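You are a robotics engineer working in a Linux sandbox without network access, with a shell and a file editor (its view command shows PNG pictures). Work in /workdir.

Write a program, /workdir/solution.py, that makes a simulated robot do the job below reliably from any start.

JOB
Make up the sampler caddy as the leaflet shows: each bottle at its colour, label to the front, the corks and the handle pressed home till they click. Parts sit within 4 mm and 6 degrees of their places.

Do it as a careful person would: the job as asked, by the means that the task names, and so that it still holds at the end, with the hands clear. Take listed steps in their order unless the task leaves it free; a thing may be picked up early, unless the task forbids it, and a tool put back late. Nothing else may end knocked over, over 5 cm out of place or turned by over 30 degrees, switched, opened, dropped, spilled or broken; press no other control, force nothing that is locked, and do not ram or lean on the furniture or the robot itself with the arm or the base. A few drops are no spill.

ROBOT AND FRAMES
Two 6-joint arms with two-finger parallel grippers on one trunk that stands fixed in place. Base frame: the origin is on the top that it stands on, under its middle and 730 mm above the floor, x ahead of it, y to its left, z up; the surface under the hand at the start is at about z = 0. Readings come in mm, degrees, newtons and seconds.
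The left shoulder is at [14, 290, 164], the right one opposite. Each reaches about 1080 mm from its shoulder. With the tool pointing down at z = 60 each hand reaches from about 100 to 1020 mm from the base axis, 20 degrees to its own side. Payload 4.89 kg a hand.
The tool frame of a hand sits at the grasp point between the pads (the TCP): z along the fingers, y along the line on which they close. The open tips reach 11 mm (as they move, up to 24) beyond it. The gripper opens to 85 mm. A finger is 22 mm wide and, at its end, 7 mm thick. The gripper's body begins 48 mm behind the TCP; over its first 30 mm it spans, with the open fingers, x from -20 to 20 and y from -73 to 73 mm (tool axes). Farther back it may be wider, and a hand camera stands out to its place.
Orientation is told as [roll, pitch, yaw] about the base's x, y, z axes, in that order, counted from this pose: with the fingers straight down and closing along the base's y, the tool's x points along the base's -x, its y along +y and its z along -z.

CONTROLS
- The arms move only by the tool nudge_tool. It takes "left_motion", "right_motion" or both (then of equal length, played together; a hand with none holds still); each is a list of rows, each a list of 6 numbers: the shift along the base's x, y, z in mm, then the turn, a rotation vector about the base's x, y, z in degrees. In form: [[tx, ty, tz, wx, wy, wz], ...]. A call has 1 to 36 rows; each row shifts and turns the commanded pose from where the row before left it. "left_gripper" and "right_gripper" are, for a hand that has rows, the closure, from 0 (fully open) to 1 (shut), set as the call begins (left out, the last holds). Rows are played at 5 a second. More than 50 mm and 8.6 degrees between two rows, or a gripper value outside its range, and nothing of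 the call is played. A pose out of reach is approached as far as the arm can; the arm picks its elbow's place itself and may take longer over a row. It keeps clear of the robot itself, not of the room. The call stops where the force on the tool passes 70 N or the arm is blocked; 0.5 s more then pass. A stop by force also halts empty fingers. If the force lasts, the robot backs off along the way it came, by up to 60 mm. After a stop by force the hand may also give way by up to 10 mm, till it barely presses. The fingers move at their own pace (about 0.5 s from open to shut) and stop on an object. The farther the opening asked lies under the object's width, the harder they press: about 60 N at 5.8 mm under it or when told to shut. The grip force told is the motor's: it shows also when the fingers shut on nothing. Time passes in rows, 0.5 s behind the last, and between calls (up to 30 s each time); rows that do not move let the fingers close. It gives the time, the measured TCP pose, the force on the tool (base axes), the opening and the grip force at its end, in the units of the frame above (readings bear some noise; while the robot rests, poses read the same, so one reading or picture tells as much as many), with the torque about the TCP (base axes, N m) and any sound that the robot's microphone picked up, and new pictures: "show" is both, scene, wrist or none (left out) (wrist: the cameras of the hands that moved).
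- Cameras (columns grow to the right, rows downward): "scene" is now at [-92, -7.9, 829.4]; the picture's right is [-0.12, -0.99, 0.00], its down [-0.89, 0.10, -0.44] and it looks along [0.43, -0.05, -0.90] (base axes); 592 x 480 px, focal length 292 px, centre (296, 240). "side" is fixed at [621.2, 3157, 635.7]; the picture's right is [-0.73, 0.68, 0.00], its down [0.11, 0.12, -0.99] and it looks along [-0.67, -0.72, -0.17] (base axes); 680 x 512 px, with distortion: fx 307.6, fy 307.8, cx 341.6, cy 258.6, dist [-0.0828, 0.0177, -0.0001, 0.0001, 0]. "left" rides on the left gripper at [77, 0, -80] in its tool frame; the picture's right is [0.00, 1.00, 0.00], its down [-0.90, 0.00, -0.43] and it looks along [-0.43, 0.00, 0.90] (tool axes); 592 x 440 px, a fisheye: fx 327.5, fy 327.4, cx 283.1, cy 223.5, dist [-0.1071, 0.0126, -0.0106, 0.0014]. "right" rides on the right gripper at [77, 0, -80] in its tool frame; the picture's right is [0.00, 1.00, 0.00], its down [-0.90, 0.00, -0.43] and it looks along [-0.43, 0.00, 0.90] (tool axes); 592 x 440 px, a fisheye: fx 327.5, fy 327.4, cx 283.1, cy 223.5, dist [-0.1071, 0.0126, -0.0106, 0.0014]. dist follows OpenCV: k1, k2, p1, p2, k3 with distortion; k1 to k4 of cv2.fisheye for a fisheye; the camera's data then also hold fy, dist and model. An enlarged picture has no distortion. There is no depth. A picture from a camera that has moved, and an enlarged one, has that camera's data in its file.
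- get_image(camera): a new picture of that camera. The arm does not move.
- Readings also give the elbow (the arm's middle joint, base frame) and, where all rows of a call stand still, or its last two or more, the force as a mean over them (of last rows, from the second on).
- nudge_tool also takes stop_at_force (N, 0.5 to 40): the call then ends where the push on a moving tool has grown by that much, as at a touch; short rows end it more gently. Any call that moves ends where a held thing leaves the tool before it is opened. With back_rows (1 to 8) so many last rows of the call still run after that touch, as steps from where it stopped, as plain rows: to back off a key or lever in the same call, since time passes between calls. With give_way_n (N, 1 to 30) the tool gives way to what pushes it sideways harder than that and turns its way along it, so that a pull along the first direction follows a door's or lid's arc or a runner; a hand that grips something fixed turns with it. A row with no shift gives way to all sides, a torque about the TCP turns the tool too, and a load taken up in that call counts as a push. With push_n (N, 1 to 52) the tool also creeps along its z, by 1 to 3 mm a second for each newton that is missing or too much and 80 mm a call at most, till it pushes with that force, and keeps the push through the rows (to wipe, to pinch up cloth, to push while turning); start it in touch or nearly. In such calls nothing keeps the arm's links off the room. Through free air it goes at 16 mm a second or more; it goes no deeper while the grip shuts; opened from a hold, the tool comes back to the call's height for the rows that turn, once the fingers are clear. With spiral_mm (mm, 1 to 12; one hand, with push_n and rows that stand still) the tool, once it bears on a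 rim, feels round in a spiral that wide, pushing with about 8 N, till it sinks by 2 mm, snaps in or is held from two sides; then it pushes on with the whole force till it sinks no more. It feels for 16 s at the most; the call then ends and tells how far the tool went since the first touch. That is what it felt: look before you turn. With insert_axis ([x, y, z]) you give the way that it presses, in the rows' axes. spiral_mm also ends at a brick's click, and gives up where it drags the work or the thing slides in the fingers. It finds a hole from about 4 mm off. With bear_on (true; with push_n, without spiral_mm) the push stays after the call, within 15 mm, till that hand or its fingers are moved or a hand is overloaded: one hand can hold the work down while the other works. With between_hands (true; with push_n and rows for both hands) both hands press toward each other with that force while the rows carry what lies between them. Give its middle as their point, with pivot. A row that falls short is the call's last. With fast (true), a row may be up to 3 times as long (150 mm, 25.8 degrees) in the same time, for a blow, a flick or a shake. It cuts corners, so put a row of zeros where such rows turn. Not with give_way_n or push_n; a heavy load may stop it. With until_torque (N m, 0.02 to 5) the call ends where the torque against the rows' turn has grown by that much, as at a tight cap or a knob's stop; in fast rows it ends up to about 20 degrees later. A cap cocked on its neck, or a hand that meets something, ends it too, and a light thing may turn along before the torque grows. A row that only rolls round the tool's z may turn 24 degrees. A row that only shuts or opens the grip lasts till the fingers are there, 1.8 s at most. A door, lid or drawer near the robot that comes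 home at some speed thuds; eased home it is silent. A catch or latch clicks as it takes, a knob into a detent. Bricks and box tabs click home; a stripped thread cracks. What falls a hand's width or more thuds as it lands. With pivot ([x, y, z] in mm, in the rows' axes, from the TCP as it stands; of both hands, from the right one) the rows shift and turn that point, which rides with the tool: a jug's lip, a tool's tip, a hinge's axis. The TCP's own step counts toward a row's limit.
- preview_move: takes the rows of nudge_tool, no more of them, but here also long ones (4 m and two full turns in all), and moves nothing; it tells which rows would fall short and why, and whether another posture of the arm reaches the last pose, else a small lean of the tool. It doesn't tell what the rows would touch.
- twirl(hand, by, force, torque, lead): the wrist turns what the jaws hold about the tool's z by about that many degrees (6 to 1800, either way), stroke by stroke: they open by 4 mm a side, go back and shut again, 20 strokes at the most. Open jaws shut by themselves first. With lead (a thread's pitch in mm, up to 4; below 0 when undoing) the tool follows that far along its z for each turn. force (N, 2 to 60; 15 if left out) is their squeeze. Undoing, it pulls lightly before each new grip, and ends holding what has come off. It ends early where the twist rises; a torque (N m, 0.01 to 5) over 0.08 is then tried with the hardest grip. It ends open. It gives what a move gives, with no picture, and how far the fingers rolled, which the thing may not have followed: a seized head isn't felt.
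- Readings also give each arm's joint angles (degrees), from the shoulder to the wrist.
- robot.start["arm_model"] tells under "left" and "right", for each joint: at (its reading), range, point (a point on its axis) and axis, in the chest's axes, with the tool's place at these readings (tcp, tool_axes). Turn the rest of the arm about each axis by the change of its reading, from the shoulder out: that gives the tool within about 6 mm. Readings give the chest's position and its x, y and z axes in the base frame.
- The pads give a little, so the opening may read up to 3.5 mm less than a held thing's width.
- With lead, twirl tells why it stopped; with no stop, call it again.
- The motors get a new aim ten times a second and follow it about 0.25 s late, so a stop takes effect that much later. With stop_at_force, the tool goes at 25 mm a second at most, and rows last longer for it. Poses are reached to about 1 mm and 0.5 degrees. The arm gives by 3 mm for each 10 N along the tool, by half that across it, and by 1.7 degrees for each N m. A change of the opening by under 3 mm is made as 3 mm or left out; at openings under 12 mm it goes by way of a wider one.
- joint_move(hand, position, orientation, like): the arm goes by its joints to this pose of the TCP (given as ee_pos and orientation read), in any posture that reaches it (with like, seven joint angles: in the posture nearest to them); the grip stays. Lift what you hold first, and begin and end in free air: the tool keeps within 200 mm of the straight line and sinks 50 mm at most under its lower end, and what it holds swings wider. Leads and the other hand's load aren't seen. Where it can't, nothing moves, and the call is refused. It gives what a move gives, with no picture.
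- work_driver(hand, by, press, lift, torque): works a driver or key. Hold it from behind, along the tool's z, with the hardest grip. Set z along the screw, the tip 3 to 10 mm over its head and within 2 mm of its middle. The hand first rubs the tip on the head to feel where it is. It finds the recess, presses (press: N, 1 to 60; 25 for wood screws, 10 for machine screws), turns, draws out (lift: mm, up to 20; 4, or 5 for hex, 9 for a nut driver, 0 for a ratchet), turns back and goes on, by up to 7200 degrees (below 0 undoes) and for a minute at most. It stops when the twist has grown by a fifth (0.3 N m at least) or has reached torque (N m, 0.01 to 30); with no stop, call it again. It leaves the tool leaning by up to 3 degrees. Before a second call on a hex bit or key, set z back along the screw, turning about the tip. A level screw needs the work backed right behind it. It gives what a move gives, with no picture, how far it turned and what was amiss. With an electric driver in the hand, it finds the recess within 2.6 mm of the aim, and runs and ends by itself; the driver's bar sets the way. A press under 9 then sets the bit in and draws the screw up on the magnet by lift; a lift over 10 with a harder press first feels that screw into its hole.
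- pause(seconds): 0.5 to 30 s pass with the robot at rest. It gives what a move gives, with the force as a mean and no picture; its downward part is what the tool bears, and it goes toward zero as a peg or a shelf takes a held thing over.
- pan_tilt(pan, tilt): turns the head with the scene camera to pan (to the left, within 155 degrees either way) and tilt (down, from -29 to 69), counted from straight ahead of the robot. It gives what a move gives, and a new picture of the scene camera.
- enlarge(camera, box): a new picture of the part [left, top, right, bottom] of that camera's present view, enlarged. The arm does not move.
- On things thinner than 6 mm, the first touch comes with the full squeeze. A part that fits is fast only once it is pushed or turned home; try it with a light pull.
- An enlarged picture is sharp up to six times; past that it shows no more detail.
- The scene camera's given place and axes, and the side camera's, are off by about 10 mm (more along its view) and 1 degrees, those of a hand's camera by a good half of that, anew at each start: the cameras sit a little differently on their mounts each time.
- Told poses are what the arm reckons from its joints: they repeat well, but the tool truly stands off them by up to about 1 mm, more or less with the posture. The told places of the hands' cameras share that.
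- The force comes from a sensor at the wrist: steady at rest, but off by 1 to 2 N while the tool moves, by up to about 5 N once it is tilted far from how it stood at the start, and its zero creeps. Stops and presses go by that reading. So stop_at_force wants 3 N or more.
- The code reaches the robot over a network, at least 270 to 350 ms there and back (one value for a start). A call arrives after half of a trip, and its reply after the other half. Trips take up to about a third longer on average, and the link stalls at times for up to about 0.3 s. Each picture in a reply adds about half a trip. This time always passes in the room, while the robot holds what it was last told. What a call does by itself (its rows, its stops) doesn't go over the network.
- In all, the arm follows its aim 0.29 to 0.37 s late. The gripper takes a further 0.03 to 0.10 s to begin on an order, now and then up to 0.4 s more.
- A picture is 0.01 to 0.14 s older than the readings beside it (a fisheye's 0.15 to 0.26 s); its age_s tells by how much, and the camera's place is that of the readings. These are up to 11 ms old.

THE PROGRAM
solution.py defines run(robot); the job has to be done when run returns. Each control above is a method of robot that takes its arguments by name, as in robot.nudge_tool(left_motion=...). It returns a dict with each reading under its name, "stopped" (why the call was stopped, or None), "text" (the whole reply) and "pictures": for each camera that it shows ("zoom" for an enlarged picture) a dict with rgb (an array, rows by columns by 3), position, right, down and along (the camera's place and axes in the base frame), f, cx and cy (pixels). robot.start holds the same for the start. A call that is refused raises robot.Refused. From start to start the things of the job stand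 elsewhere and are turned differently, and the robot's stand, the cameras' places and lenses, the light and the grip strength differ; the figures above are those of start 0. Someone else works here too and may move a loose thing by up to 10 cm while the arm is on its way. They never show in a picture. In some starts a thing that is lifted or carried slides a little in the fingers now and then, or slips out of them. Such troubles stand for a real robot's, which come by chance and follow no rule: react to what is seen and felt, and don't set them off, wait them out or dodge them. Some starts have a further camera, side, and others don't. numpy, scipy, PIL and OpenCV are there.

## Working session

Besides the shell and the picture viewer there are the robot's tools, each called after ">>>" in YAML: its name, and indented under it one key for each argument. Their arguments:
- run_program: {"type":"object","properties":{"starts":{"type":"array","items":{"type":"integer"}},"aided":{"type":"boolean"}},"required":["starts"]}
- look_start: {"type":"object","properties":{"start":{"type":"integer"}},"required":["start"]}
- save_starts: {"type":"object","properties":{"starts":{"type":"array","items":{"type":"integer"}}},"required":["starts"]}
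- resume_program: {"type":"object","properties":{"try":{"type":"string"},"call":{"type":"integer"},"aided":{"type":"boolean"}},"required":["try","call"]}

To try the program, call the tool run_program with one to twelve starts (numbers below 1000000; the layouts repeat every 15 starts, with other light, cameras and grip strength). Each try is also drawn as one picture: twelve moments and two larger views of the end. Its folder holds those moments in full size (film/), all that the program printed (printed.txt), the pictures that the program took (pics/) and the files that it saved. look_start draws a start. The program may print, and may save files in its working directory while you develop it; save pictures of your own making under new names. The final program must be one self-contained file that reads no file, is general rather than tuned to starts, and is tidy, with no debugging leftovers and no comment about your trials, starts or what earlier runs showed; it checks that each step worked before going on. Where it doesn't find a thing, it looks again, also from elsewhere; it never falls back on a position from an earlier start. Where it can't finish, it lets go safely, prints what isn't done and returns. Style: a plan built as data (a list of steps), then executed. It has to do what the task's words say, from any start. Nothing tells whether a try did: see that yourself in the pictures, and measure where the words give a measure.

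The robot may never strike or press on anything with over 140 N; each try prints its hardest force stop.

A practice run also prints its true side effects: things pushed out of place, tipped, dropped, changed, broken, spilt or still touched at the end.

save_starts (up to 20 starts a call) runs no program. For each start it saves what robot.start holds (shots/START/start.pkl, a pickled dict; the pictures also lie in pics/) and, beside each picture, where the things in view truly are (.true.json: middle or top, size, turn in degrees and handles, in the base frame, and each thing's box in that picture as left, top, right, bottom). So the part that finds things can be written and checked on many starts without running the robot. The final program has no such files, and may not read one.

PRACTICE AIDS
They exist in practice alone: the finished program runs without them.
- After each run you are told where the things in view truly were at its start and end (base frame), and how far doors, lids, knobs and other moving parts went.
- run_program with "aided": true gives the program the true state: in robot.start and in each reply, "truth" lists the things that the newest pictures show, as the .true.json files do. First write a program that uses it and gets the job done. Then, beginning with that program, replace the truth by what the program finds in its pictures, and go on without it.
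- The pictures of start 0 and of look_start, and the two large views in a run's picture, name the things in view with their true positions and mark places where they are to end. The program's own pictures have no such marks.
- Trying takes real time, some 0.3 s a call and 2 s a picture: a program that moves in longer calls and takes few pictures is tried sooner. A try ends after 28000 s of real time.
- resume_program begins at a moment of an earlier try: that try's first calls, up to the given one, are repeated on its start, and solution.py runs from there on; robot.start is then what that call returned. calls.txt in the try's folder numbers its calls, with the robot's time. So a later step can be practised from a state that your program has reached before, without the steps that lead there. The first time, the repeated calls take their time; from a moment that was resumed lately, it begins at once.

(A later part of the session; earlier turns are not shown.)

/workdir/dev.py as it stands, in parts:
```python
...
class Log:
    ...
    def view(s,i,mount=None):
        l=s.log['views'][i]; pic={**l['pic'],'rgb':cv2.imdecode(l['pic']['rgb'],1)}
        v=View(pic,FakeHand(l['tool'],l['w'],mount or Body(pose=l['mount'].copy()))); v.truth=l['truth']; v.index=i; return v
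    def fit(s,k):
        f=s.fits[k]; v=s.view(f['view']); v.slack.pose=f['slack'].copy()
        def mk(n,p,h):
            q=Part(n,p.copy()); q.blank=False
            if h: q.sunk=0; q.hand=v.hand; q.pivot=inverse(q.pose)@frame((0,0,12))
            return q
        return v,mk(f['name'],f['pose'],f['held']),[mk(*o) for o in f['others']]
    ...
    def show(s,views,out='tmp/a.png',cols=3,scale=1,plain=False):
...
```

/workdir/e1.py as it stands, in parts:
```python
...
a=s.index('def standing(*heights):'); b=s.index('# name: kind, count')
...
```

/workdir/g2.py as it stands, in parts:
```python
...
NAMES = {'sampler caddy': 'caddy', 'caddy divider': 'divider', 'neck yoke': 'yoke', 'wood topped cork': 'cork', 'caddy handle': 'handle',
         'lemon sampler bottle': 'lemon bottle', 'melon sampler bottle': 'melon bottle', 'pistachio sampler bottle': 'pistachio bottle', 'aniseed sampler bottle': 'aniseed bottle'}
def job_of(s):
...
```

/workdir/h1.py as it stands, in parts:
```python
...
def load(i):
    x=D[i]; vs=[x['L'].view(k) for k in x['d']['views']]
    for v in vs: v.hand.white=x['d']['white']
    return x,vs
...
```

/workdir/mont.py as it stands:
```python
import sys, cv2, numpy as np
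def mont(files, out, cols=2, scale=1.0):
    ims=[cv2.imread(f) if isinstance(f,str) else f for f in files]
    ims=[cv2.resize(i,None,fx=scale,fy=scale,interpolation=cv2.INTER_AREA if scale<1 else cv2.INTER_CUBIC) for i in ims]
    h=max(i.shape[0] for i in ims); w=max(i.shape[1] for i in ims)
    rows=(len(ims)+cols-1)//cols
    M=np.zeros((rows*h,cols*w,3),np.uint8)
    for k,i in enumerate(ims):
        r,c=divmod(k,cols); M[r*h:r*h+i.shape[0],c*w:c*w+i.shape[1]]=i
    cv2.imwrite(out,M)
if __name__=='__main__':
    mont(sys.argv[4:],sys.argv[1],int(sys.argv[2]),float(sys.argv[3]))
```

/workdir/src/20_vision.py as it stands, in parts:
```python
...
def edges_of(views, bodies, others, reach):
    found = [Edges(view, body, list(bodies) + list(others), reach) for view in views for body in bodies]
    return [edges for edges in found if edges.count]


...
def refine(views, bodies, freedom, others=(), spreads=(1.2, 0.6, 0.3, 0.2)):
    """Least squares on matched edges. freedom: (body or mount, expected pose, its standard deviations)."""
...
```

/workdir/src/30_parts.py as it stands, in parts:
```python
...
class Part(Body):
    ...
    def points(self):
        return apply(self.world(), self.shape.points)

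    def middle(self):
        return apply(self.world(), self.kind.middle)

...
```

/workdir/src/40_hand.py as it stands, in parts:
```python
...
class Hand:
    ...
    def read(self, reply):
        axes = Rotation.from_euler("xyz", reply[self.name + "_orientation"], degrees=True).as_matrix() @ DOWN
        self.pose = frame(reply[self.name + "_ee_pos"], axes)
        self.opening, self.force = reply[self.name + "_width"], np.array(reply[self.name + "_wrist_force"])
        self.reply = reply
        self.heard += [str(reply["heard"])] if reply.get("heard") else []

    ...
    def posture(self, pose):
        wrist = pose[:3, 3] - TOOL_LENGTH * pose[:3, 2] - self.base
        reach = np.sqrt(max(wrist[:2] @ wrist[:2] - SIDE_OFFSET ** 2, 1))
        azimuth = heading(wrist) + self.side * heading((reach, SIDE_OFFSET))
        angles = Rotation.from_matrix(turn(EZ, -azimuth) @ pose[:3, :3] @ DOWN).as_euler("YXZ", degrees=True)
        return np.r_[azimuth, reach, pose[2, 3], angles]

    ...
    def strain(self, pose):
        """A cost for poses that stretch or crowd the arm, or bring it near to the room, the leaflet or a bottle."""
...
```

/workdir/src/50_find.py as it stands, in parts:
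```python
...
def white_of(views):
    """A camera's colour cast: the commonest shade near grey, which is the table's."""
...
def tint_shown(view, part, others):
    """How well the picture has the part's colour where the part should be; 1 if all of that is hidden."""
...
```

```bash
cd /workdir && python3 -c "
from dev import *
L=Log('017_start46'); L.show([20,21,22],out='tmp/b1.png',cols=3,scale=0.8)
for c in L.log['calls']:
    if 200<c['clock']<222: print(c['clock'],c['left_ee_pos'],c['left_orientation'],c['left_width'],c['left_wrist_force'],(c['stopped'] or '')[:60],c.get('heard'))
L=Log('017_start51'); L.show([18,20,23],out='tmp/b2.png',cols=3,scale=0.8)
cv2.imwrite('tmp/a.png',np.vstack([cv2.imread('tmp/b1.png'),cv2.imread('tmp/b2.png')]))
"; grep -A7 "missed by" runs/017_start46/full.txt | head -8 | cut -c1-150
```

```text
204.9 [216.0, -284.6, 71.2] [0.1, -35.2, -88.2] 62.0 [-0.8, -1.3, 0.6]  None
209.5 [217.3, -311.8, 28.9] [0.2, -35.2, -88.2] 62.4 [-0.9, -1.6, 1.5] stopped in row 16 (left hand): the force on the tool changed None
211.3 [217.3, -311.8, 28.9] [0.1, -35.2, -88.2] 62.0 [-0.9, -2.1, 1.5]  None
213.1 [216.9, -311.2, 30.6] [0.3, -35.3, -87.9] 0.0 [-0.9, -1.5, 3.9]  None
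214.7 [217.6, -310.9, 29.1] [0.3, -35.2, -87.9] 62.4 [-0.5, -1.7, 0.9]  None
217.1 [216.3, -288.5, 61.7] [0.3, -35.2, -87.9] 62.4 [-0.1, -1.9, 0.3]  None
220.3 [216.1, -287.9, 197.1] [0.3, -35.2, -87.9] 62.4 [-0.5, -1.2, -0.4]  None
fit the divider at -47 mm: the divider was missed by the fingers
     NEW PLACE caddy divider [296.0, -235.0, 37.0] -87.0 tilt 0
     NEW PLACE caddy divider [215.0, -339.0, 3.0] 151.0 tilt 90
     NEW PLACE caddy divider [302.0, -355.0, 37.0] -87.0 tilt 0
     NEW PLACE neck yoke [382.0, -291.0, 19.0] -87.0 tilt 0
     NEW PLACE caddy handle [464.0, -287.0, 61.0] -87.0 tilt 0
   spot divider 0.107 [ 328.14 -326.51   37.02] [1.   8.02] vs truth [26.14 28.49  0.02]
   spot divider 0.079 [ 328.33 -273.03   36.67] [1.   7.67] vs truth [ 32.33 -38.03  -0.33]
```

View /workdir/tmp/a.png

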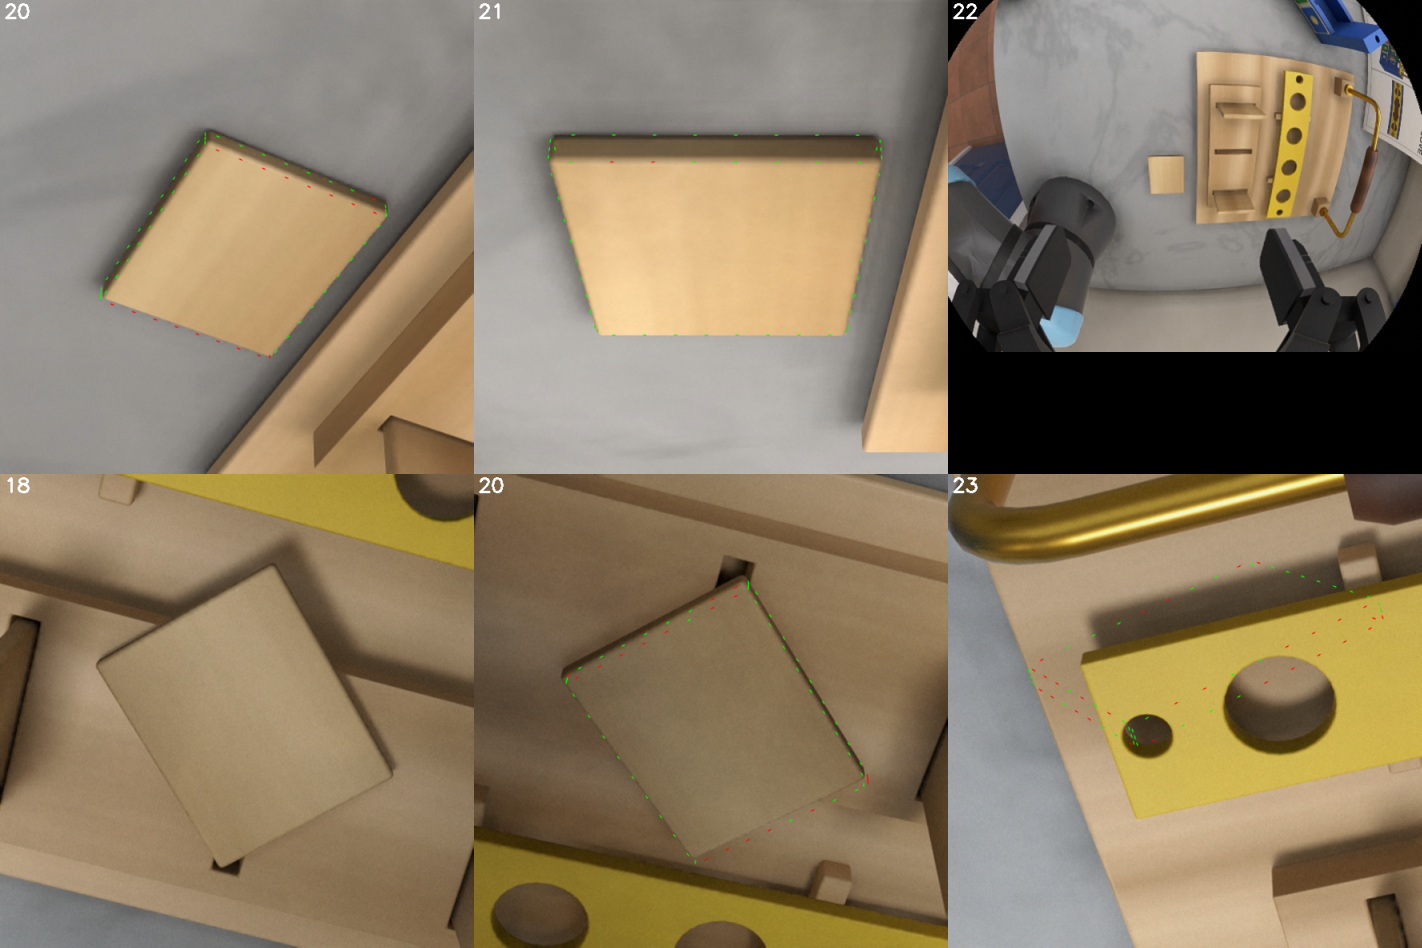

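```bash
cd /workdir && grep -v 'NEW PLACE\|     fits\|PREVIEW\|   spot\|inspect.*q=0.[0-4]\|odds\|side \|grasp error' runs/017_start49/full.txt | awk '/FUMBLE/{f=1} f' | sed 's/moved \[[^]]*\]//; s/  */ /g; s/vs truth/vt/' | cut -c1-125 | head -120
```

```text
FUMBLE divider
fit the divider at -47 mm: fumbled
 [183] v20 inspect divider q=0.76 [ 320.24 -271.38 21.55] vt [ 1.28 1.29 -1.72] yaw -89.2 tilt 88
choose divider 35.57 right 58.0 lean 33 55 [171. 50.23 24. ]
mount [ -4.33 -2.2 -12.09 -0.59 0.46 -0.22] [0.85 0.93 0.89 0.88]
 [241] v25 rest divider q=0.81 [ 320.26 -271.6 21.57] vt [ 0.77 1.89 -1.7 ] yaw 88.8 tilt 88
 [248] right at [ 310.8 -300.3 51.5] off [-6.52 0.05 -9.94 0.36 -0.64 0.13] f [13.5 8.1 31.4] w 35.3 {}
 [253] right at [ 317.2 -317.8 75. ] off [ 7.39 -1.53 11.08 -0.04 0.85 -0.4 ] f [-0.8 1. -0.2] w 72.3 {}
fit the divider at -47 mm: the divider was missed by the fingers
 [335] v33 inspect divider q=0.88 [ 245.98 -313.45 23.57] vt [-0.27 -0.11 -0.21] yaw 54.3 tilt 88
choose divider 27.55 left 58.0 lean 25 65 [102. 80. 24.]
 [358] v34 rest divider q=0.91 [ 245.67 -312.47 23.57] vt [-0.1 -0.1 -0.21] yaw 52.1 tilt 88
fit the divider at -47 mm: the divider has to be set down and taken afresh
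 set down divider [240. 80. 24.] [np.float64(13.3), np.float64(13.3), np.float64(13.3)]
 [380] v35 held divider q=0.86 [240.87 78.59 59.26] vt [ 0.69 -1.07 0.26] yaw 0.3 tilt 88
 down at [-0.23 -0.06 0.65 -0.32 -0.03 -0.1 ] [0. 0.7 1.7]
 [454] v43 inspect divider q=0.69 [239.48 79.51 24.49] vt [ 0.31 -1.07 0.54] yaw 1.2 tilt 90
 [481] v46 inspect divider q=0.51 [218.18 169.03 8.37] vt [ 32.53 70.24 -10.82] yaw -8.8 tilt 90
choose divider 15.1 left 5.0 lean 45 45 [200. 0. 58.]
 [659] v66 rest divider q=1.00 [240.85 79.79 24.5 ] vt [ 1.61 -0.94 0.55] yaw 1.5 tilt 90
fit the divider at -47 mm: the divider has to be set down and taken afresh
 set down divider [240. 80. 0.] [np.float64(0.4), np.float64(0.4), np.float64(0.4)]
 [681] v67 held divider q=1.00 [239.13 80.67 34.13] vt [-2.01 1.03 -0.87] yaw -0.1 tilt 1
 down at [-0.17 0.08 -0.11 -0.14 -0.18 -0.08] [-0.4 0.3 1. ]
 [760] v75 inspect divider q=0.60 [240.12 82.4 4.32] vt [ 0.31 -0.62 1.34] yaw 10.4 tilt 90
 [893] v91 inspect divider q=0.54 [239.3 81.63 -1.43] vt [ 2.04 -5.1 9.3 ] yaw -70.5 tilt 90
choose divider 15.25 left 48.0 lean 45 45 [200. 0. 58.]
fit the divider at -47 mm: the divider has something in the way
fit the divider at -47 mm: the divider cannot be found
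 [1330] v141 inspect divider q=0.53 [302.32 323.77 59.61] vt [ 59.67 183.79 64.04] yaw 6.0 tilt 90
choose divider 3.64 left 5.0 lean 60 15 [365.2 8.33 7.94]
 [1480] v158 rest divider q=0.10 [303.86 319.92 59.61] vt [ 61.26 179.94 64.04] yaw 6.2 tilt 90
fit the divider at -47 mm: the divider is not where it was
 [1567] v169 inspect divider q=0.54 [239.04 81.72 2.12] vt [-0.91 -1.31 -0.33] yaw -80.4 tilt 90
choose divider 17.7 left 48.0 lean 26 65 [160. 80. 58.]
 [1741] v189 rest divider q=1.00 [239.51 82.14 2.13] vt [-0.37 -0.88 -0.32] yaw -80.6 tilt 90
fit the divider at -47 mm: the divider has to be set down and taken afresh
 set down divider [240. 80. 0.] [np.float64(3.3), np.float64(3.3), np.float64(3.3)]
 [1766] v190 held divider q=1.00 [239.6 81.15 33.55] vt [-0.32 0.62 -2.46] yaw 0.4 tilt 179
 down at [-0.25 0.41 -1.73 0.21 0.1 -0.21] [0.3 0.7 1.6]
 [1840] v198 inspect divider q=0.69 [236.79 77.68 3.09] vt [0.35 1.53 0.49] yaw -21.1 tilt 90
choose divider 14.99 left 48.0 lean 46 45 [240. 80. 58.]
 [2037] v221 rest divider q=1.00 [238.37 78.75 3.08] vt [1.78 2.69 0.48] yaw -21.4 tilt 90
fit the divider at -47 mm: the divider has to be set down and taken afresh
 set down divider [240. 80. 0.] [np.float64(0.4), np.float64(0.4), np.float64(0.4)]
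 [2059] v222 held divider q=1.00 [239.72 80.46 32.52] vt [-1.21 0.46 -0.48] yaw 0.3 tilt 1 SLIDE [ 0.93 -0.11 -2.71]
 down at [-0.14 0.08 -0.38 -0.06 0.1 0.25] [0.3 0.3 0. ]
 [2132] v230 inspect divider q=0.86 [241.16 80.64 -0.4 ] vt [ 0.16 0.64 -0.4 ] yaw 0.5 tilt 0
choose divider 0.37 left 5.0 lean 0 0 [365.2 8.33 7.94]
 [2144] v231 rest divider q=0.80 [240.95 80.88 -0.4 ] vt [-0.05 0.88 -0.4 ] yaw 0.3 tilt 0
 [2155] v232 held divider q=0.89 [364.88 8.51 172.46] vt [ 0.11 0.59 -0.54] yaw 0.2 tilt 0
 [2155] v232 track caddy q=0.91 [331.41 -25.1 0.04] vt [ 0.44 -1.07 0.04] yaw 1.0 tilt 0
 [2163] v233 held divider q=0.95 [365.84 8.84 60.7 ] vt [ 0.51 0.72 -0.3 ] yaw 0.5 tilt 1
 [2163] v233 track caddy q=0.99 [331.84 -24.62 0.07] vt [ 0.88 -0.61 0.07] yaw 1.0 tilt 0
 depth -0.1 [ 0.9 0.3 -0.1]
 [2174] v234 track caddy q=0.82 [332.59 -23.37 0.14] vt [-0.37 -0.34 0.14] yaw 1.1 tilt 0
 tint 0.98
choose divider 0.28 left 5.0 lean 0 0 [332.59 -23.36 8.14]
 [2186] v235 rest divider q=0.93 [ 239.87 -374.86 7.83] vt [ 0.87 0.14 -0.17] yaw 0.7 tilt 0
 [2198] v236 held divider q=0.97 [332.53 -22.64 172.34] vt [-0.37 0.22 0.34] yaw 0.2 tilt 0
 [2198] v236 track caddy q=0.94 [332.57 -23.02 0.13] vt [-0.38 0.01 0.13] yaw 1.1 tilt 0
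 [2206] v237 held divider q=0.90 [332.64 -22.72 60.64] vt [-0.33 1.13 -0.36] yaw 0.4 tilt 0
 [2206] v237 track caddy q=0.97 [332.75 -22.58 0.17] vt [-0.19 0.44 0.17] yaw 1.1 tilt 0
 depth 0.0 [0.5 0.8 0.2]
 [2217] v238 track caddy q=0.86 [332.51 -22.65 0.11] vt [-0.43 0.36 0.11] yaw 1.1 tilt 0
 tint 1.00
choose divider 0.45 left 5.0 lean 0 0 [299.26 -56.01 8.15]
 [2228] v239 rest divider q=0.94 [ 250.36 -255.18 8.11] vt [0.36 0.82 0.11] yaw 0.2 tilt 0
FUMBLE divider
fit the divider at 47 mm: fumbled
 [2313] left at [ 118.1 -298.1 198.1] off [-2.85 -3.2 -0.72 -0.3 -0.09 4.77] f [ 0.3 0. -1.1] w 84.8 {}
 [2313] v247 inspect divider q=0.81 [ 163.74 -279.76 7.28] vt [0.62 0.98 0.19] yaw 2.0 tilt 103
choose divider 25.37 left 58.0 lean 36 45 [211. 130.23 24. ]
 [2336] v248 rest divider q=0.89 [ 165.05 -278.67 7.3 ] vt [1.3 1.46 0.22] yaw 0.2 tilt 103
 [2343] left at [ 196.3 -288.1 35.2] off [-1.62 0.28 -3.3 -0.09 0.17 -0.27] f [4.8 0.2 1.9] w 58.1 {}
fit the divider at 47 mm: the divider has to be set down and taken afresh
 set down divider [240. 80. 24.] [np.float64(10.5), np.float64(10.5), np.float64(10.5)]
 [2346] left at [ 194.8 -287.4 102.4] off [ 27.04 394.13 113.15 38.19 -71.19 -27.67] f [-0.5 0.8 -2. ] w 0.0 stopped in row 7
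fit the divider at 47 mm: the left hand did not get through: stopped in row 7 (left hand): the held thing left the tool; the 
 [2417] v256 inspect divider q=0.68 [ 166.33 -276.91 8.31] vt [0.09 1.29 0.42] yaw 2.8 tilt 101
 [2436] v259 inspect divider q=0.56 [ 240.88 -252.47 14. ] vt [56.54 20.68 2.88] yaw 77.4 tilt 101
 [2593] v278 inspect divider q=0.59 [ 166.25 -277.1 8.92] vt [0.1 1.12 0.85] yaw 3.4 tilt 101
choose divider 20.29 left 48.0 lean 38 65 [160. 80. 58.]
 [2614] v279 rest divider q=0.92 [ 165.67 -275.64 8.33] vt [-0.62 2.53 0.44] yaw 2.6 tilt 101
fit the divider at 47 mm: the divider has to be set down and taken afresh
 set down divider [240. 80. 0.] [np.float64(3.3), np.float64(3.3), np.float64(3.3)]
 [2628] left at [230.5 53.9 214.7] off [ 1.19 4.53 -0.11 2.39 1.22 -1. ] f [ 0.4 -0.2 0. ] w 0.0 stopped in row 29 (left hand
fit the divider at 47 mm: the left hand did not get through: stopped in row 29 (left hand): the held thing left the tool; the
choose divider 32.59 left 58.0 lean 44 35 [149.77 -29. 24. ]
 [2889] v310 rest divider q=0.53 [328.25 -27.81 48.48] vt [15.88 16.54 12.49] yaw -79.2 tilt 0
fit the divider at 47 mm: the divider was missed by the fingers
choose divider 0.54 left 5.0 lean 36 15 [299.26 -56.01 8.15]
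 [3155] v341 rest divider q=0.17 [285.87 241.35 15.89] vt [-84.2 180.95 -19.96] yaw -7.6 tilt 44
fit the divider at 47 mm: the divider is not where it was
choose divider 0.64 left 5.0 lean 6 0 [299.26 -56.01 8.15]
 [3393] v372 rest divider q=0.15 [285.32 237.58 15.72] vt [-79.86 196.98 -9.45] yaw -8.1 tilt 44
fit the divider at 47 mm: the divider is not where it was
choose divider 24.51 left 48.0 lean 33 15 [240. 80. 0.]
 [3647] v403 rest divider q=0.81 [376.76 21.86 29.04] vt [-4.97 -1.15 -4.98] yaw -17.5 tilt 44
fit the divider at 47 mm: the divider was missed by the fingers
 [3726] v411 inspect divider q=0.72 [345.4 -6.94 7.84] vt [-13.7 -10.04 -20.01] yaw 8.8 tilt 0
choose divider 40.41 left 48.0 lean 37 35 [240. 80. 0.]
fit the divider at 47 mm: the divider has something in the way
Not done: fit the divider at 47 mm; fit the bottle at -71 mm; fit the bottle at -24 mm; fit the bottle at 24 mm; fit the bott
```

```bash
cd /workdir && for s in 48 53 56; do echo == $s; grep '^fit\|FUMBLE\|^press\|inspect' runs/017_start$s/full.txt | grep -v 'fumbled\|inspect.*q=0.[0-4]' | sed 's/fit the [a-z]* at//; s/\(q=[0-9.]*\) \[[^]]*\]/\1/; s/  */ /g; s/vs truth/vt/' | cut -c1-100 | head -48; done
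```

```text
== 48
FUMBLE divider
 [263] v31 inspect divider q=0.65 vt [-0.98 0.38 0.16] yaw 0.5 tilt 114
 [288] v34 inspect divider q=0.61 vt [ -7.84 27.46 -25.45] yaw 58.6 tilt 0
 [307] v37 inspect divider q=0.66 vt [ 3.81 -28.92 -28.18] yaw 72.9 tilt 0
 -47 mm: the divider is not where it was
 [567] v65 inspect divider q=0.63 vt [-1.13 0.19 -0.9 ] yaw 0.8 tilt 114
 [585] v68 inspect divider q=0.56 vt [ 87.68 -2.61 -15.88] yaw -9.8 tilt 0
 -47 mm: the divider was missed by the fingers
 -47 mm: the divider was missed by the fingers
 [1116] v124 inspect divider q=0.68 vt [-1.65 1.03 1.43] yaw -2.6 tilt 97
 [1138] v127 inspect divider q=0.93 vt [-1.26 0.64 -0.37] yaw 0.3 tilt 0
FUMBLE divider
 [1235] v136 inspect divider q=0.82 vt [-0.89 0.82 -0.09] yaw 0.1 tilt 11
 0 mm: the divider is not where it was
 [1356] v149 inspect divider q=0.89 vt [-0.64 0.23 -0.77] yaw 0.6 tilt 11
 47 mm: the divider is not where it was
 [1479] v162 inspect divider q=0.62 vt [-1.72 0.06 0.74] yaw -2.9 tilt 97
 [1639] v181 inspect divider q=0.57 vt [62.09 3.84 20.64] yaw -0.3 tilt 97
 [1659] v184 inspect divider q=0.50 vt [73.4 73.39 47.28] yaw -0.1 tilt 97
 47 mm: the divider has something in the way
 [1798] v197 inspect divider q=0.52 vt [63.42 1.93 15.46] yaw -54.4 tilt 97
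 [1818] v200 inspect divider q=0.52 vt [130.41 144.72 28.94] yaw 0.9 tilt 97
 47 mm: the divider has something in the way
 [2102] v228 inspect divider q=0.71 vt [-1.81 0.98 1.23] yaw -3.1 tilt 97
 47 mm: the divider has to be set down and taken afresh
 [2251] v238 inspect divider q=0.92 vt [-1.73 0.37 0.13] yaw 50.9 tilt 90
 47 mm: the divider has to be set down and taken afresh
 [2372] v248 inspect divider q=0.82 vt [-1.29 0.48 -0.58] yaw -0.1 tilt 180
FUMBLE lemon bottle
 [2514] v262 inspect lemon bottle q=0.75 vt [-1.13 0.68 1.73] yaw 173.9 tilt 95
 -71 mm: the lemon bottle has to be set down and taken afresh
 [2636] v272 inspect lemon bottle q=0.83 vt [-0.2 0.18 0.74] yaw -176.5 tilt 0
FUMBLE caddy estimate 34.08446378584412
 71 mm: the aniseed bottle has to be set down and taken afresh
 [2902] v300 inspect aniseed bottle q=0.84 vt [-0.18 1.04 0.61] yaw -176.7 tilt 0
 71 mm: the caddy cannot be found
 [3152] v334 inspect aniseed bottle q=0.75 vt [0.29 0.55 0.43] yaw 92.4 tilt 0
 0 mm: the yoke is not where it was
 [3284] v348 inspect yoke q=0.89 vt [-0.65 0.06 0.53] yaw -0.3 tilt 0
FUMBLE cork
 [3448] v361 inspect cork q=0.98 vt [ 0.06 0.53 -0.3 ] yaw 7.3 tilt 0
 0 mm: the handle is not where it was
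 [3735] v386 inspect handle q=0.87 vt [-0.61 -0.4 -0.12] yaw 0.4 tilt 0
== 53
FUMBLE caddy estimate 43.584890152405805
 0 mm: the divider has to be set down and taken afresh
 [253] v25 inspect divider q=0.94 vt [ 0.46 0.28 -0.83] yaw -0.0 tilt 0
FUMBLE lemon bottle
 [503] v50 inspect lemon bottle q=0.81 vt [ 0.26 -0.01 0.64] yaw -142.7 tilt 75
 -71 mm: the lemon bottle has to be set down and taken afresh
 [617] v60 inspect lemon bottle q=0.89 vt [ 0.03 -0.31 0.4 ] yaw -90.6 tilt 0
FUMBLE cork
 [1070] v101 inspect cork q=0.93 vt [-0.39 0.29 -0.08] yaw -27.5 tilt 180
FUMBLE caddy estimate 66.89040838573695
 24 mm: the cork has to be set down and taken afresh
 [1213] v111 inspect cork q=0.70 vt [125.5 5.81 -55.48] yaw -11.9 tilt 0
 [1233] v114 inspect cork q=0.63 vt [122.16 -11.22 -71.37] yaw 4.3 tilt 0
 [1256] v117 inspect cork q=0.93 vt [0.61 0.18 0.33] yaw -2.3 tilt 90
== 56
FUMBLE divider
 [190] v20 inspect divider q=0.85 vt [0.47 1.7 0.65] yaw 8.3 tilt 90
 -47 mm: the divider has to be set down and taken afresh
 [309] v30 inspect divider q=0.90 vt [-0.18 0.07 -0.29] yaw 0.9 tilt 179
FUMBLE divider
 [415] v39 inspect divider q=0.84 vt [ 0.54 -1.05 0.58] yaw 86.3 tilt 90
FUMBLE caddy estimate 54.892539861742094
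 -47 mm: the divider has to be set down and taken afresh
 [537] v49 inspect divider q=0.77 vt [-0.26 0.2 -0.16] yaw 1.4 tilt 1
 -47 mm: the left hand did not get through: stopped in row 28 (left hand): the held thing left the t
 [673] v65 inspect divider q=0.82 vt [-0.61 0.03 1.5 ] yaw 0.1 tilt 124
FUMBLE caddy estimate 72.78104914078762
 -47 mm: the divider has to be set down and taken afresh
 [781] v75 inspect divider q=0.91 vt [ 0.83 0.21 -0.37] yaw 0.2 tilt 179
FUMBLE lemon bottle
 [1074] v105 inspect lemon bottle q=0.78 vt [-0.28 0.23 1.63] yaw 15.3 tilt 73
 -71 mm: the lemon bottle has to be set down and taken afresh
 -71 mm: there is no way to look from two sides
 -71 mm: there is no way to look from two sides
 -71 mm: there is no way to look from two sides
 [1278] v120 inspect lemon bottle q=0.80 vt [-0.23 -0.03 0.62] yaw -93.8 tilt 0
FUMBLE cork
 [1670] v159 inspect cork q=0.78 vt [0.15 0.97 1.28] yaw -47.8 tilt 45
```

```bash
cd /workdir && cat > k5.py <<'EOF'
# dataset of inspect fits: features after per-view slack refinement
from dev import *
from g2 import NAMES
rows=[]
for r in sorted(glob.glob('runs/01[567]_*')):
    L=Log(r[5:])
    for k,f in enumerate(L.fits):
        if f['tag']!='inspect' or f['name']=='caddy': continue
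        _,c,o=L.fit(k); c.pose=f['pose'].copy(); c.blank=bool(c.kind.sides); vs=[L.view(f['view']-i) for i in range(3)]
        T=[t for v in vs for t in v.truth if NAMES[t['name']]==c.name]
        d=min([np.linalg.norm(c.middle()-t['centre']) for t in T],default=999)
        if d>100 and k%3: continue
        def feats():
            E=edges_of(vs,[c],o,4)
            if not E: return None
            st=np.concatenate([(e.strength*(np.abs(e.offsets)<np.maximum(0.7*e.scale,1)[:,None])).max(1) for e in E])
            return np.vstack([e.points for e in E]),st
        a=feats(); spin=120/c.kind.lever
        refine(vs,[c],[(c,c.pose,[2,2,2,spin,spin,spin])]+[(v.slack,np.eye(4),[.7,.7,.3,.03,.03,.03]) for v in vs],o,(1.5,1,.6,.3))
        d2=min([np.linalg.norm(c.middle()-t['centre']) for t in T],default=999)
        for v in vs: v.hand.white=white_of([L.view(i) for i in range(3)]) if not hasattr(L,'w') else L.w; L.w=v.hand.white
        rows.append(dict(run=r[5:],view=f['view'],name=c.name,d=d,d2=d2,a=a,b=feats(),tint=np.mean([tint_shown(v,c,o) for v in vs])))
pickle.dump(rows,open('tmp/insp.pkl','wb')); print(len(rows))
EOF
timeout 575 python3 k5.py; cat > k6.py <<'EOF'
import pickle,numpy as np
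np.set_printoptions(precision=2,suppress=True,linewidth=170)
R=[r for r in pickle.load(open('tmp/insp.pkl','rb')) if r['a'] is not None and r['b'] is not None]
def ws(points,hits):
    outward=(2*points-points.max(0)-points.min(0))/(np.ptp(points,axis=0)+1e-6); sides=np.square(np.maximum(np.c_[outward,-outward],0))
    return ((hits@sides+.3)/(sides.sum(0)+1)).min()
for kind in ('divider','bottle','cork'):
  T=[r for r in R if kind in r['name'] and r['d']<4]; F=[r for r in R if kind in r['name'] and r['d']>8]; print(kind,len(T),len(F))
  for key,lo,hi in (('a',0,.4),('b',0,.4),('b',.25,.45),('b',.3,.55),('b',.4,.6)):
    q=lambda r:ws(r[key][0],np.clip((r[key][1]-lo)/(hi-lo),0,1))
    print(' ',key,lo,hi,np.sort([q(r) for r in T])[:7],np.median([q(r) for r in T]).round(2),np.sort([q(r) for r in F])[-7:])
  print('  tint',np.sort([r['tint'] for r in T])[:7],np.percentile([r['tint'] for r in F] or [0],[25,50,75]),'err',np.mean([r['d'] for r in T]),np.mean([r['d2'] for r in T]))
EOF
python3 k6.py
```

```text
170
divider 44 107
  a 0 0.4 [0.54 0.57 0.6  0.66 0.67 0.67 0.67] 0.83 [0.61 0.62 0.62 0.63 0.69 0.75 0.84]
  b 0 0.4 [0.66 0.71 0.73 0.75 0.76 0.78 0.8 ] 0.89 [0.62 0.65 0.66 0.67 0.7  0.75 0.93]
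  b 0.25 0.45 [0.64 0.69 0.73 0.73 0.75 0.78 0.8 ] 0.87 [0.52 0.57 0.57 0.64 0.67 0.69 0.93]
  b 0.3 0.55 [0.63 0.67 0.7  0.73 0.75 0.77 0.8 ] 0.85 [0.48 0.49 0.55 0.61 0.63 0.66 0.93]
  b 0.4 0.6 [0.61 0.66 0.67 0.73 0.75 0.77 0.78] 0.84 [0.46 0.48 0.54 0.55 0.63 0.64 0.91]
  tint [0.54 0.6  0.66 0.88 0.89 0.89 0.94] [0.69 0.94 0.99] err 1.45887687023223 1.8180631400172877
bottle 11 0
  a 0 0.4 [0.74 0.77 0.78 0.79 0.81 0.81 0.81] 0.81 []
  b 0 0.4 [0.74 0.76 0.77 0.81 0.83 0.85 0.86] 0.85 []
  b 0.25 0.45 [0.64 0.67 0.7  0.75 0.75 0.79 0.83] 0.79 []
  b 0.3 0.55 [0.49 0.61 0.61 0.64 0.69 0.76 0.78] 0.76 []
  b 0.4 0.6 [0.32 0.49 0.53 0.59 0.61 0.69 0.7 ] 0.69 []
  tint [0.49 0.54 0.6  0.77 0.79 0.8  0.83] [0. 0. 0.] err 0.9640876476884795 1.734856009595949
cork 4 0
  a 0 0.4 [0.78 0.93 0.93 0.97] 0.93 []
  b 0 0.4 [0.78 0.9  0.93 0.98] 0.92 []
  b 0.25 0.45 [0.78 0.87 0.93 0.98] 0.9 []
  b 0.3 0.55 [0.78 0.86 0.93 0.96] 0.9 []
  b 0.4 0.6 [0.78 0.84 0.93 0.94] 0.89 []
  tint [0.77 0.9  0.9  1.  ] [0. 0. 0.] err 0.8583151188885423 0.7461713691808571
```

```bash
cd /workdir && grep -B7 "no way to look" runs/017_start56/full.txt | cut -c1-250 | head -12; echo; grep -B3 "no way to look" runs/017_start51/full.txt | cut -c1-250 | head -14
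```

```text
  [1154] v111 held lemon bottle q=0.78 [201.08  40.65  34.54] moved [-0.39  0.04  0.96 -0.02  0.88  0.68] vs truth [0.23 0.11 0.03] yaw -0.8 tilt 1
  down at [ 0.15 -0.1   0.72 -0.19 -0.18 -0.39] [-0.3 -1.5 -3.3]
   [1166] right at [170.2  32.8 285.8] off [ 127.78 -205.69  667.79  148.33   39.26  -75.71] f [-0.4 -2.1 -1.2] w 50.0 stopped in row 9 (right hand): the arm was blocked (upper arm on something outside); the commanded pose is now the measured one {'t
   [1168] right at [170.6  33.3 313.4] off [ 142.41 -252.58  716.6  -150.2   -39.96   63.14] f [-0.1 -2.3 -1.5] w 50.0 stopped in row 4 (right hand): the arm was blocked (upper arm on something outside); the commanded pose is now the measured one {'t
   [1171] right at [175.5  45.5 317.6] off [ 137.51 -264.78  712.4  -149.87  -39.6    63.34] f [-0.5 -1.4 -1.3] w 50.0 stopped in row 3 (right hand): the arm was blocked (upper arm on something outside); the commanded pose is now the measured one {'t
   [1173] right at [178.2  45.  355.4] off [ 134.81 -264.28  674.6  -152.63  -38.48   64.51] f [-0.6 -1.5 -1.2] w 50.0 stopped in row 6 (right hand): the arm was blocked (upper arm on something outside); the commanded pose is now the measured one {'t
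   [1176] right at [183.7  57.  358.8] off [ 129.31 -276.28  671.2  -154.29  -37.9    65.48] f [-0.3 -2.  -1.4] w 50.0 stopped in row 3 (right hand): the arm was blocked (upper arm on something outside); the commanded pose is now the measured one {'t
fit the bottle at -71 mm: there is no way to look from two sides
   [1178] right at [189.8  51.2 389.9] off [ 123.21 -270.48  640.1  -162.57  -35.3    68.23] f [-0.4 -1.5 -1.3] w 50.0 stopped in row 4 (right hand): the arm was blocked (upper arm on something outside); the commanded pose is now the measured one {'t
   [1179] right at [192.5  51.  395. ] off [ 120.51 -270.28  635.    161.2    33.53  -67.79] f [-0.4 -1.4 -1.2] w 50.0 stopped in row 3 (right hand): the arm was blocked (upper arm on something outside); the commanded pose is now the measured one {'t
   [1182] right at [198.5  61.9 398.7] off [ 114.51 -281.18  631.3   159.89   31.8   -67.3 ] f [-0.5 -1.7 -1. ] w 50.0 stopped in row 3 (right hand): the arm was blocked (upper arm on something outside); the commanded pose is now the measured one {'t
   [1184] right at [206.9  53.8 437.8] off [ 106.11 -273.08  592.2   151.17   25.16  -63.17] f [-0.8 -1.1 -1.5] w 50.0 stopped in row 5 (right hand): the arm was blocked (upper arm on something outside); the commanded pose is now the measured one {'t

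   spot divider 0.266 [406.87 550.53  24.07] [ 0.28 16.01] vs truth [169.87 862.53 -12.93]
   spot divider 0.257 [356.91 537.85  24.56] [0.71 3.84] vs truth [119.91 849.85 -12.44]
  [871] v98 inspect divider q=0.49 [349.26 556.64   3.84]  vs truth [119.91 849.85 -12.44] yaw 0.3 tilt 0
fit the divider at -47 mm: there is no way to look from two sides
--
   spot divider 0.247 [267.04 506.71  24.78] [ 0.23 18.04] vs truth [ 30.04 818.71 -12.22]
   spot divider 0.243 [282.69 526.18  46.93] [ 0.88 21.48] vs truth [ 45.69 838.18   9.93]
  [1073] v122 inspect divider q=0.62 [291.4  537.02  21.48]  vs truth [ 45.69 838.18   9.93] yaw 0.2 tilt 0
fit the divider at -47 mm: there is no way to look from two sides
--
   spot divider 0.311 [397.21 551.16  21.88] [ 0.09 19.3 ] vs truth [160.21 863.16 -15.12]
   spot divider 0.302 [367.21 541.06  23.61] [ 0.04 22.57] vs truth [130.21 853.06 -13.39]
   spot divider 0.237 [330.52 534.11  20.62] [ 0.16 15.97] vs truth [ 93.52 846.11 -16.38]
fit the divider at -47 mm: there is no way to look from two sides
```

```bash
cd /workdir && python3 -c "
from g2 import *
L=Log('017_start56'); j=job_of(11); h=j.hands[1]
for c in L.log['calls']:
    if 1160<c['clock']<1203:
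        h.read(c); print(c['clock'],h.posture(h.pose).round(),c['right_elbow'],c['right_joint angles'][:4],round(h.strain(h.pose),1),(c['stopped'] or '')[30:70],[v for k,v in c.items() if k.startswith(('touch','hardest'))])
" | cut -c1-240; grep -h "something outside" runs/01[2-7]*/full.txt runs/01[2-4]*/printed.txt 2>/dev/null | wc -l; grep -l "something outside" runs/01[2-7]*/*.txt
```

```text
1160.1 [ 71. 349.  54. -36. -28. 148.] [111.0, -250.0, 550.1] [71.2, 24.7, 0.0, 142.0] 0.0  []
1162.7 [ 75. 335.  86. -34. -30. 145.] [84.0, -303.1, 571.9] [74.8, 16.2, 0.0, 143.9] 0.0  []
1166.3 [ 75. 347. 286. -34. -30. 145.] [31.0, -499.9, 580.1] [74.6, -11.5, 0.0, 128.5] 8.1  the arm was blocked (upper arm on somet []
1168.2 [ 75. 347. 313. -34. -30. 145.] [26.9, -513.0, 577.1] [74.5, -13.4, 0.0, 125.5] 12.2  the arm was blocked (upper arm on somet []
1170.7 [ 74. 362. 318. -34. -30. 145.] [30.0, -500.8, 579.9] [74.3, -11.7, 0.0, 123.2] 8.3  the arm was blocked (upper arm on somet ['96 N']
1173.1 [ 74. 360. 355. -35. -30. 143.] [26.1, -513.9, 577.1] [74.1, -13.5, 0.0, 119.2] 12.4  the arm was blocked (upper arm on somet ['96 N']
1175.6 [ 74. 372. 359. -35. -30. 141.] [29.0, -501.9, 580.0] [73.8, -11.9, 0.0, 117.5] 8.6  the arm was blocked (upper arm on somet ['96 N']
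1177.5 [ 73. 362. 390. -37. -30. 135.] [24.1, -514.9, 576.8] [73.3, -13.7, 0.0, 115.7] 12.7  the arm was blocked (upper arm on somet ['96 N']
1179.3 [ 73. 362. 395. -38. -31. 133.] [24.1, -514.9, 576.8] [73.0, -13.8, 0.0, 115.2] 12.9  the arm was blocked (upper arm on somet ['96 N']
1181.8 [ 73. 374. 399. -38. -31. 131.] [26.8, -502.8, 579.9] [72.8, -12.1, 0.0, 113.5] 9.0  the arm was blocked (upper arm on somet ['96 N']
1183.8 [ 72. 361. 438. -41. -31. 122.] [21.3, -516.1, 576.1] [71.9, -14.1, 0.0, 111.0] 13.5  the arm was blocked (upper arm on somet ['96 N']
1186.4 [ 72. 372. 443. -41. -31. 120.] [23.9, -504.8, 578.9] [71.6, -12.5, 0.0, 109.3] 9.8  the arm was blocked (upper arm on somet ['96 N']
1189.3 [ 71. 369. 489. -45. -33. 110.] [22.0, -507.1, 577.8] [70.6, -12.8, 0.0, 105.1] 10.2  the arm was blocked (upper arm on somet ['96 N']
1191.5 [ 69. 348. 544. -49. -34.  98.] [15.0, -518.9, 574.9] [69.4, -14.8, 0.0, 101.3] 14.7  the arm was blocked (upper arm on somet ['96 N']
1194.1 [ 69. 358. 554. -50. -34.  94.] [19.3, -508.8, 577.9] [69.1, -13.3, 0.0, 99.0] 10.9  the arm was blocked (upper arm on somet ['96 N']
1197.3 [ 67. 333. 641. -57. -36.  76.] [13.0, -513.0, 575.9] [66.8, -14.2, 0.0, 91.1] 12.4  the arm was blocked (upper arm on somet ['96 N']
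1202.7 [  45.  149. 1030.  -90.  -45.    0.] [25.2, -445.0, 587.0] [44.9, -5.7, 0.0, 34.9] 0.0  ['96 N']
30
runs/013_start23/printed.txt
runs/014_start33/printed.txt
runs/014_start36/printed.txt
runs/014_start40/printed.txt
runs/015_start53/full.txt
runs/017_start56/full.txt
```

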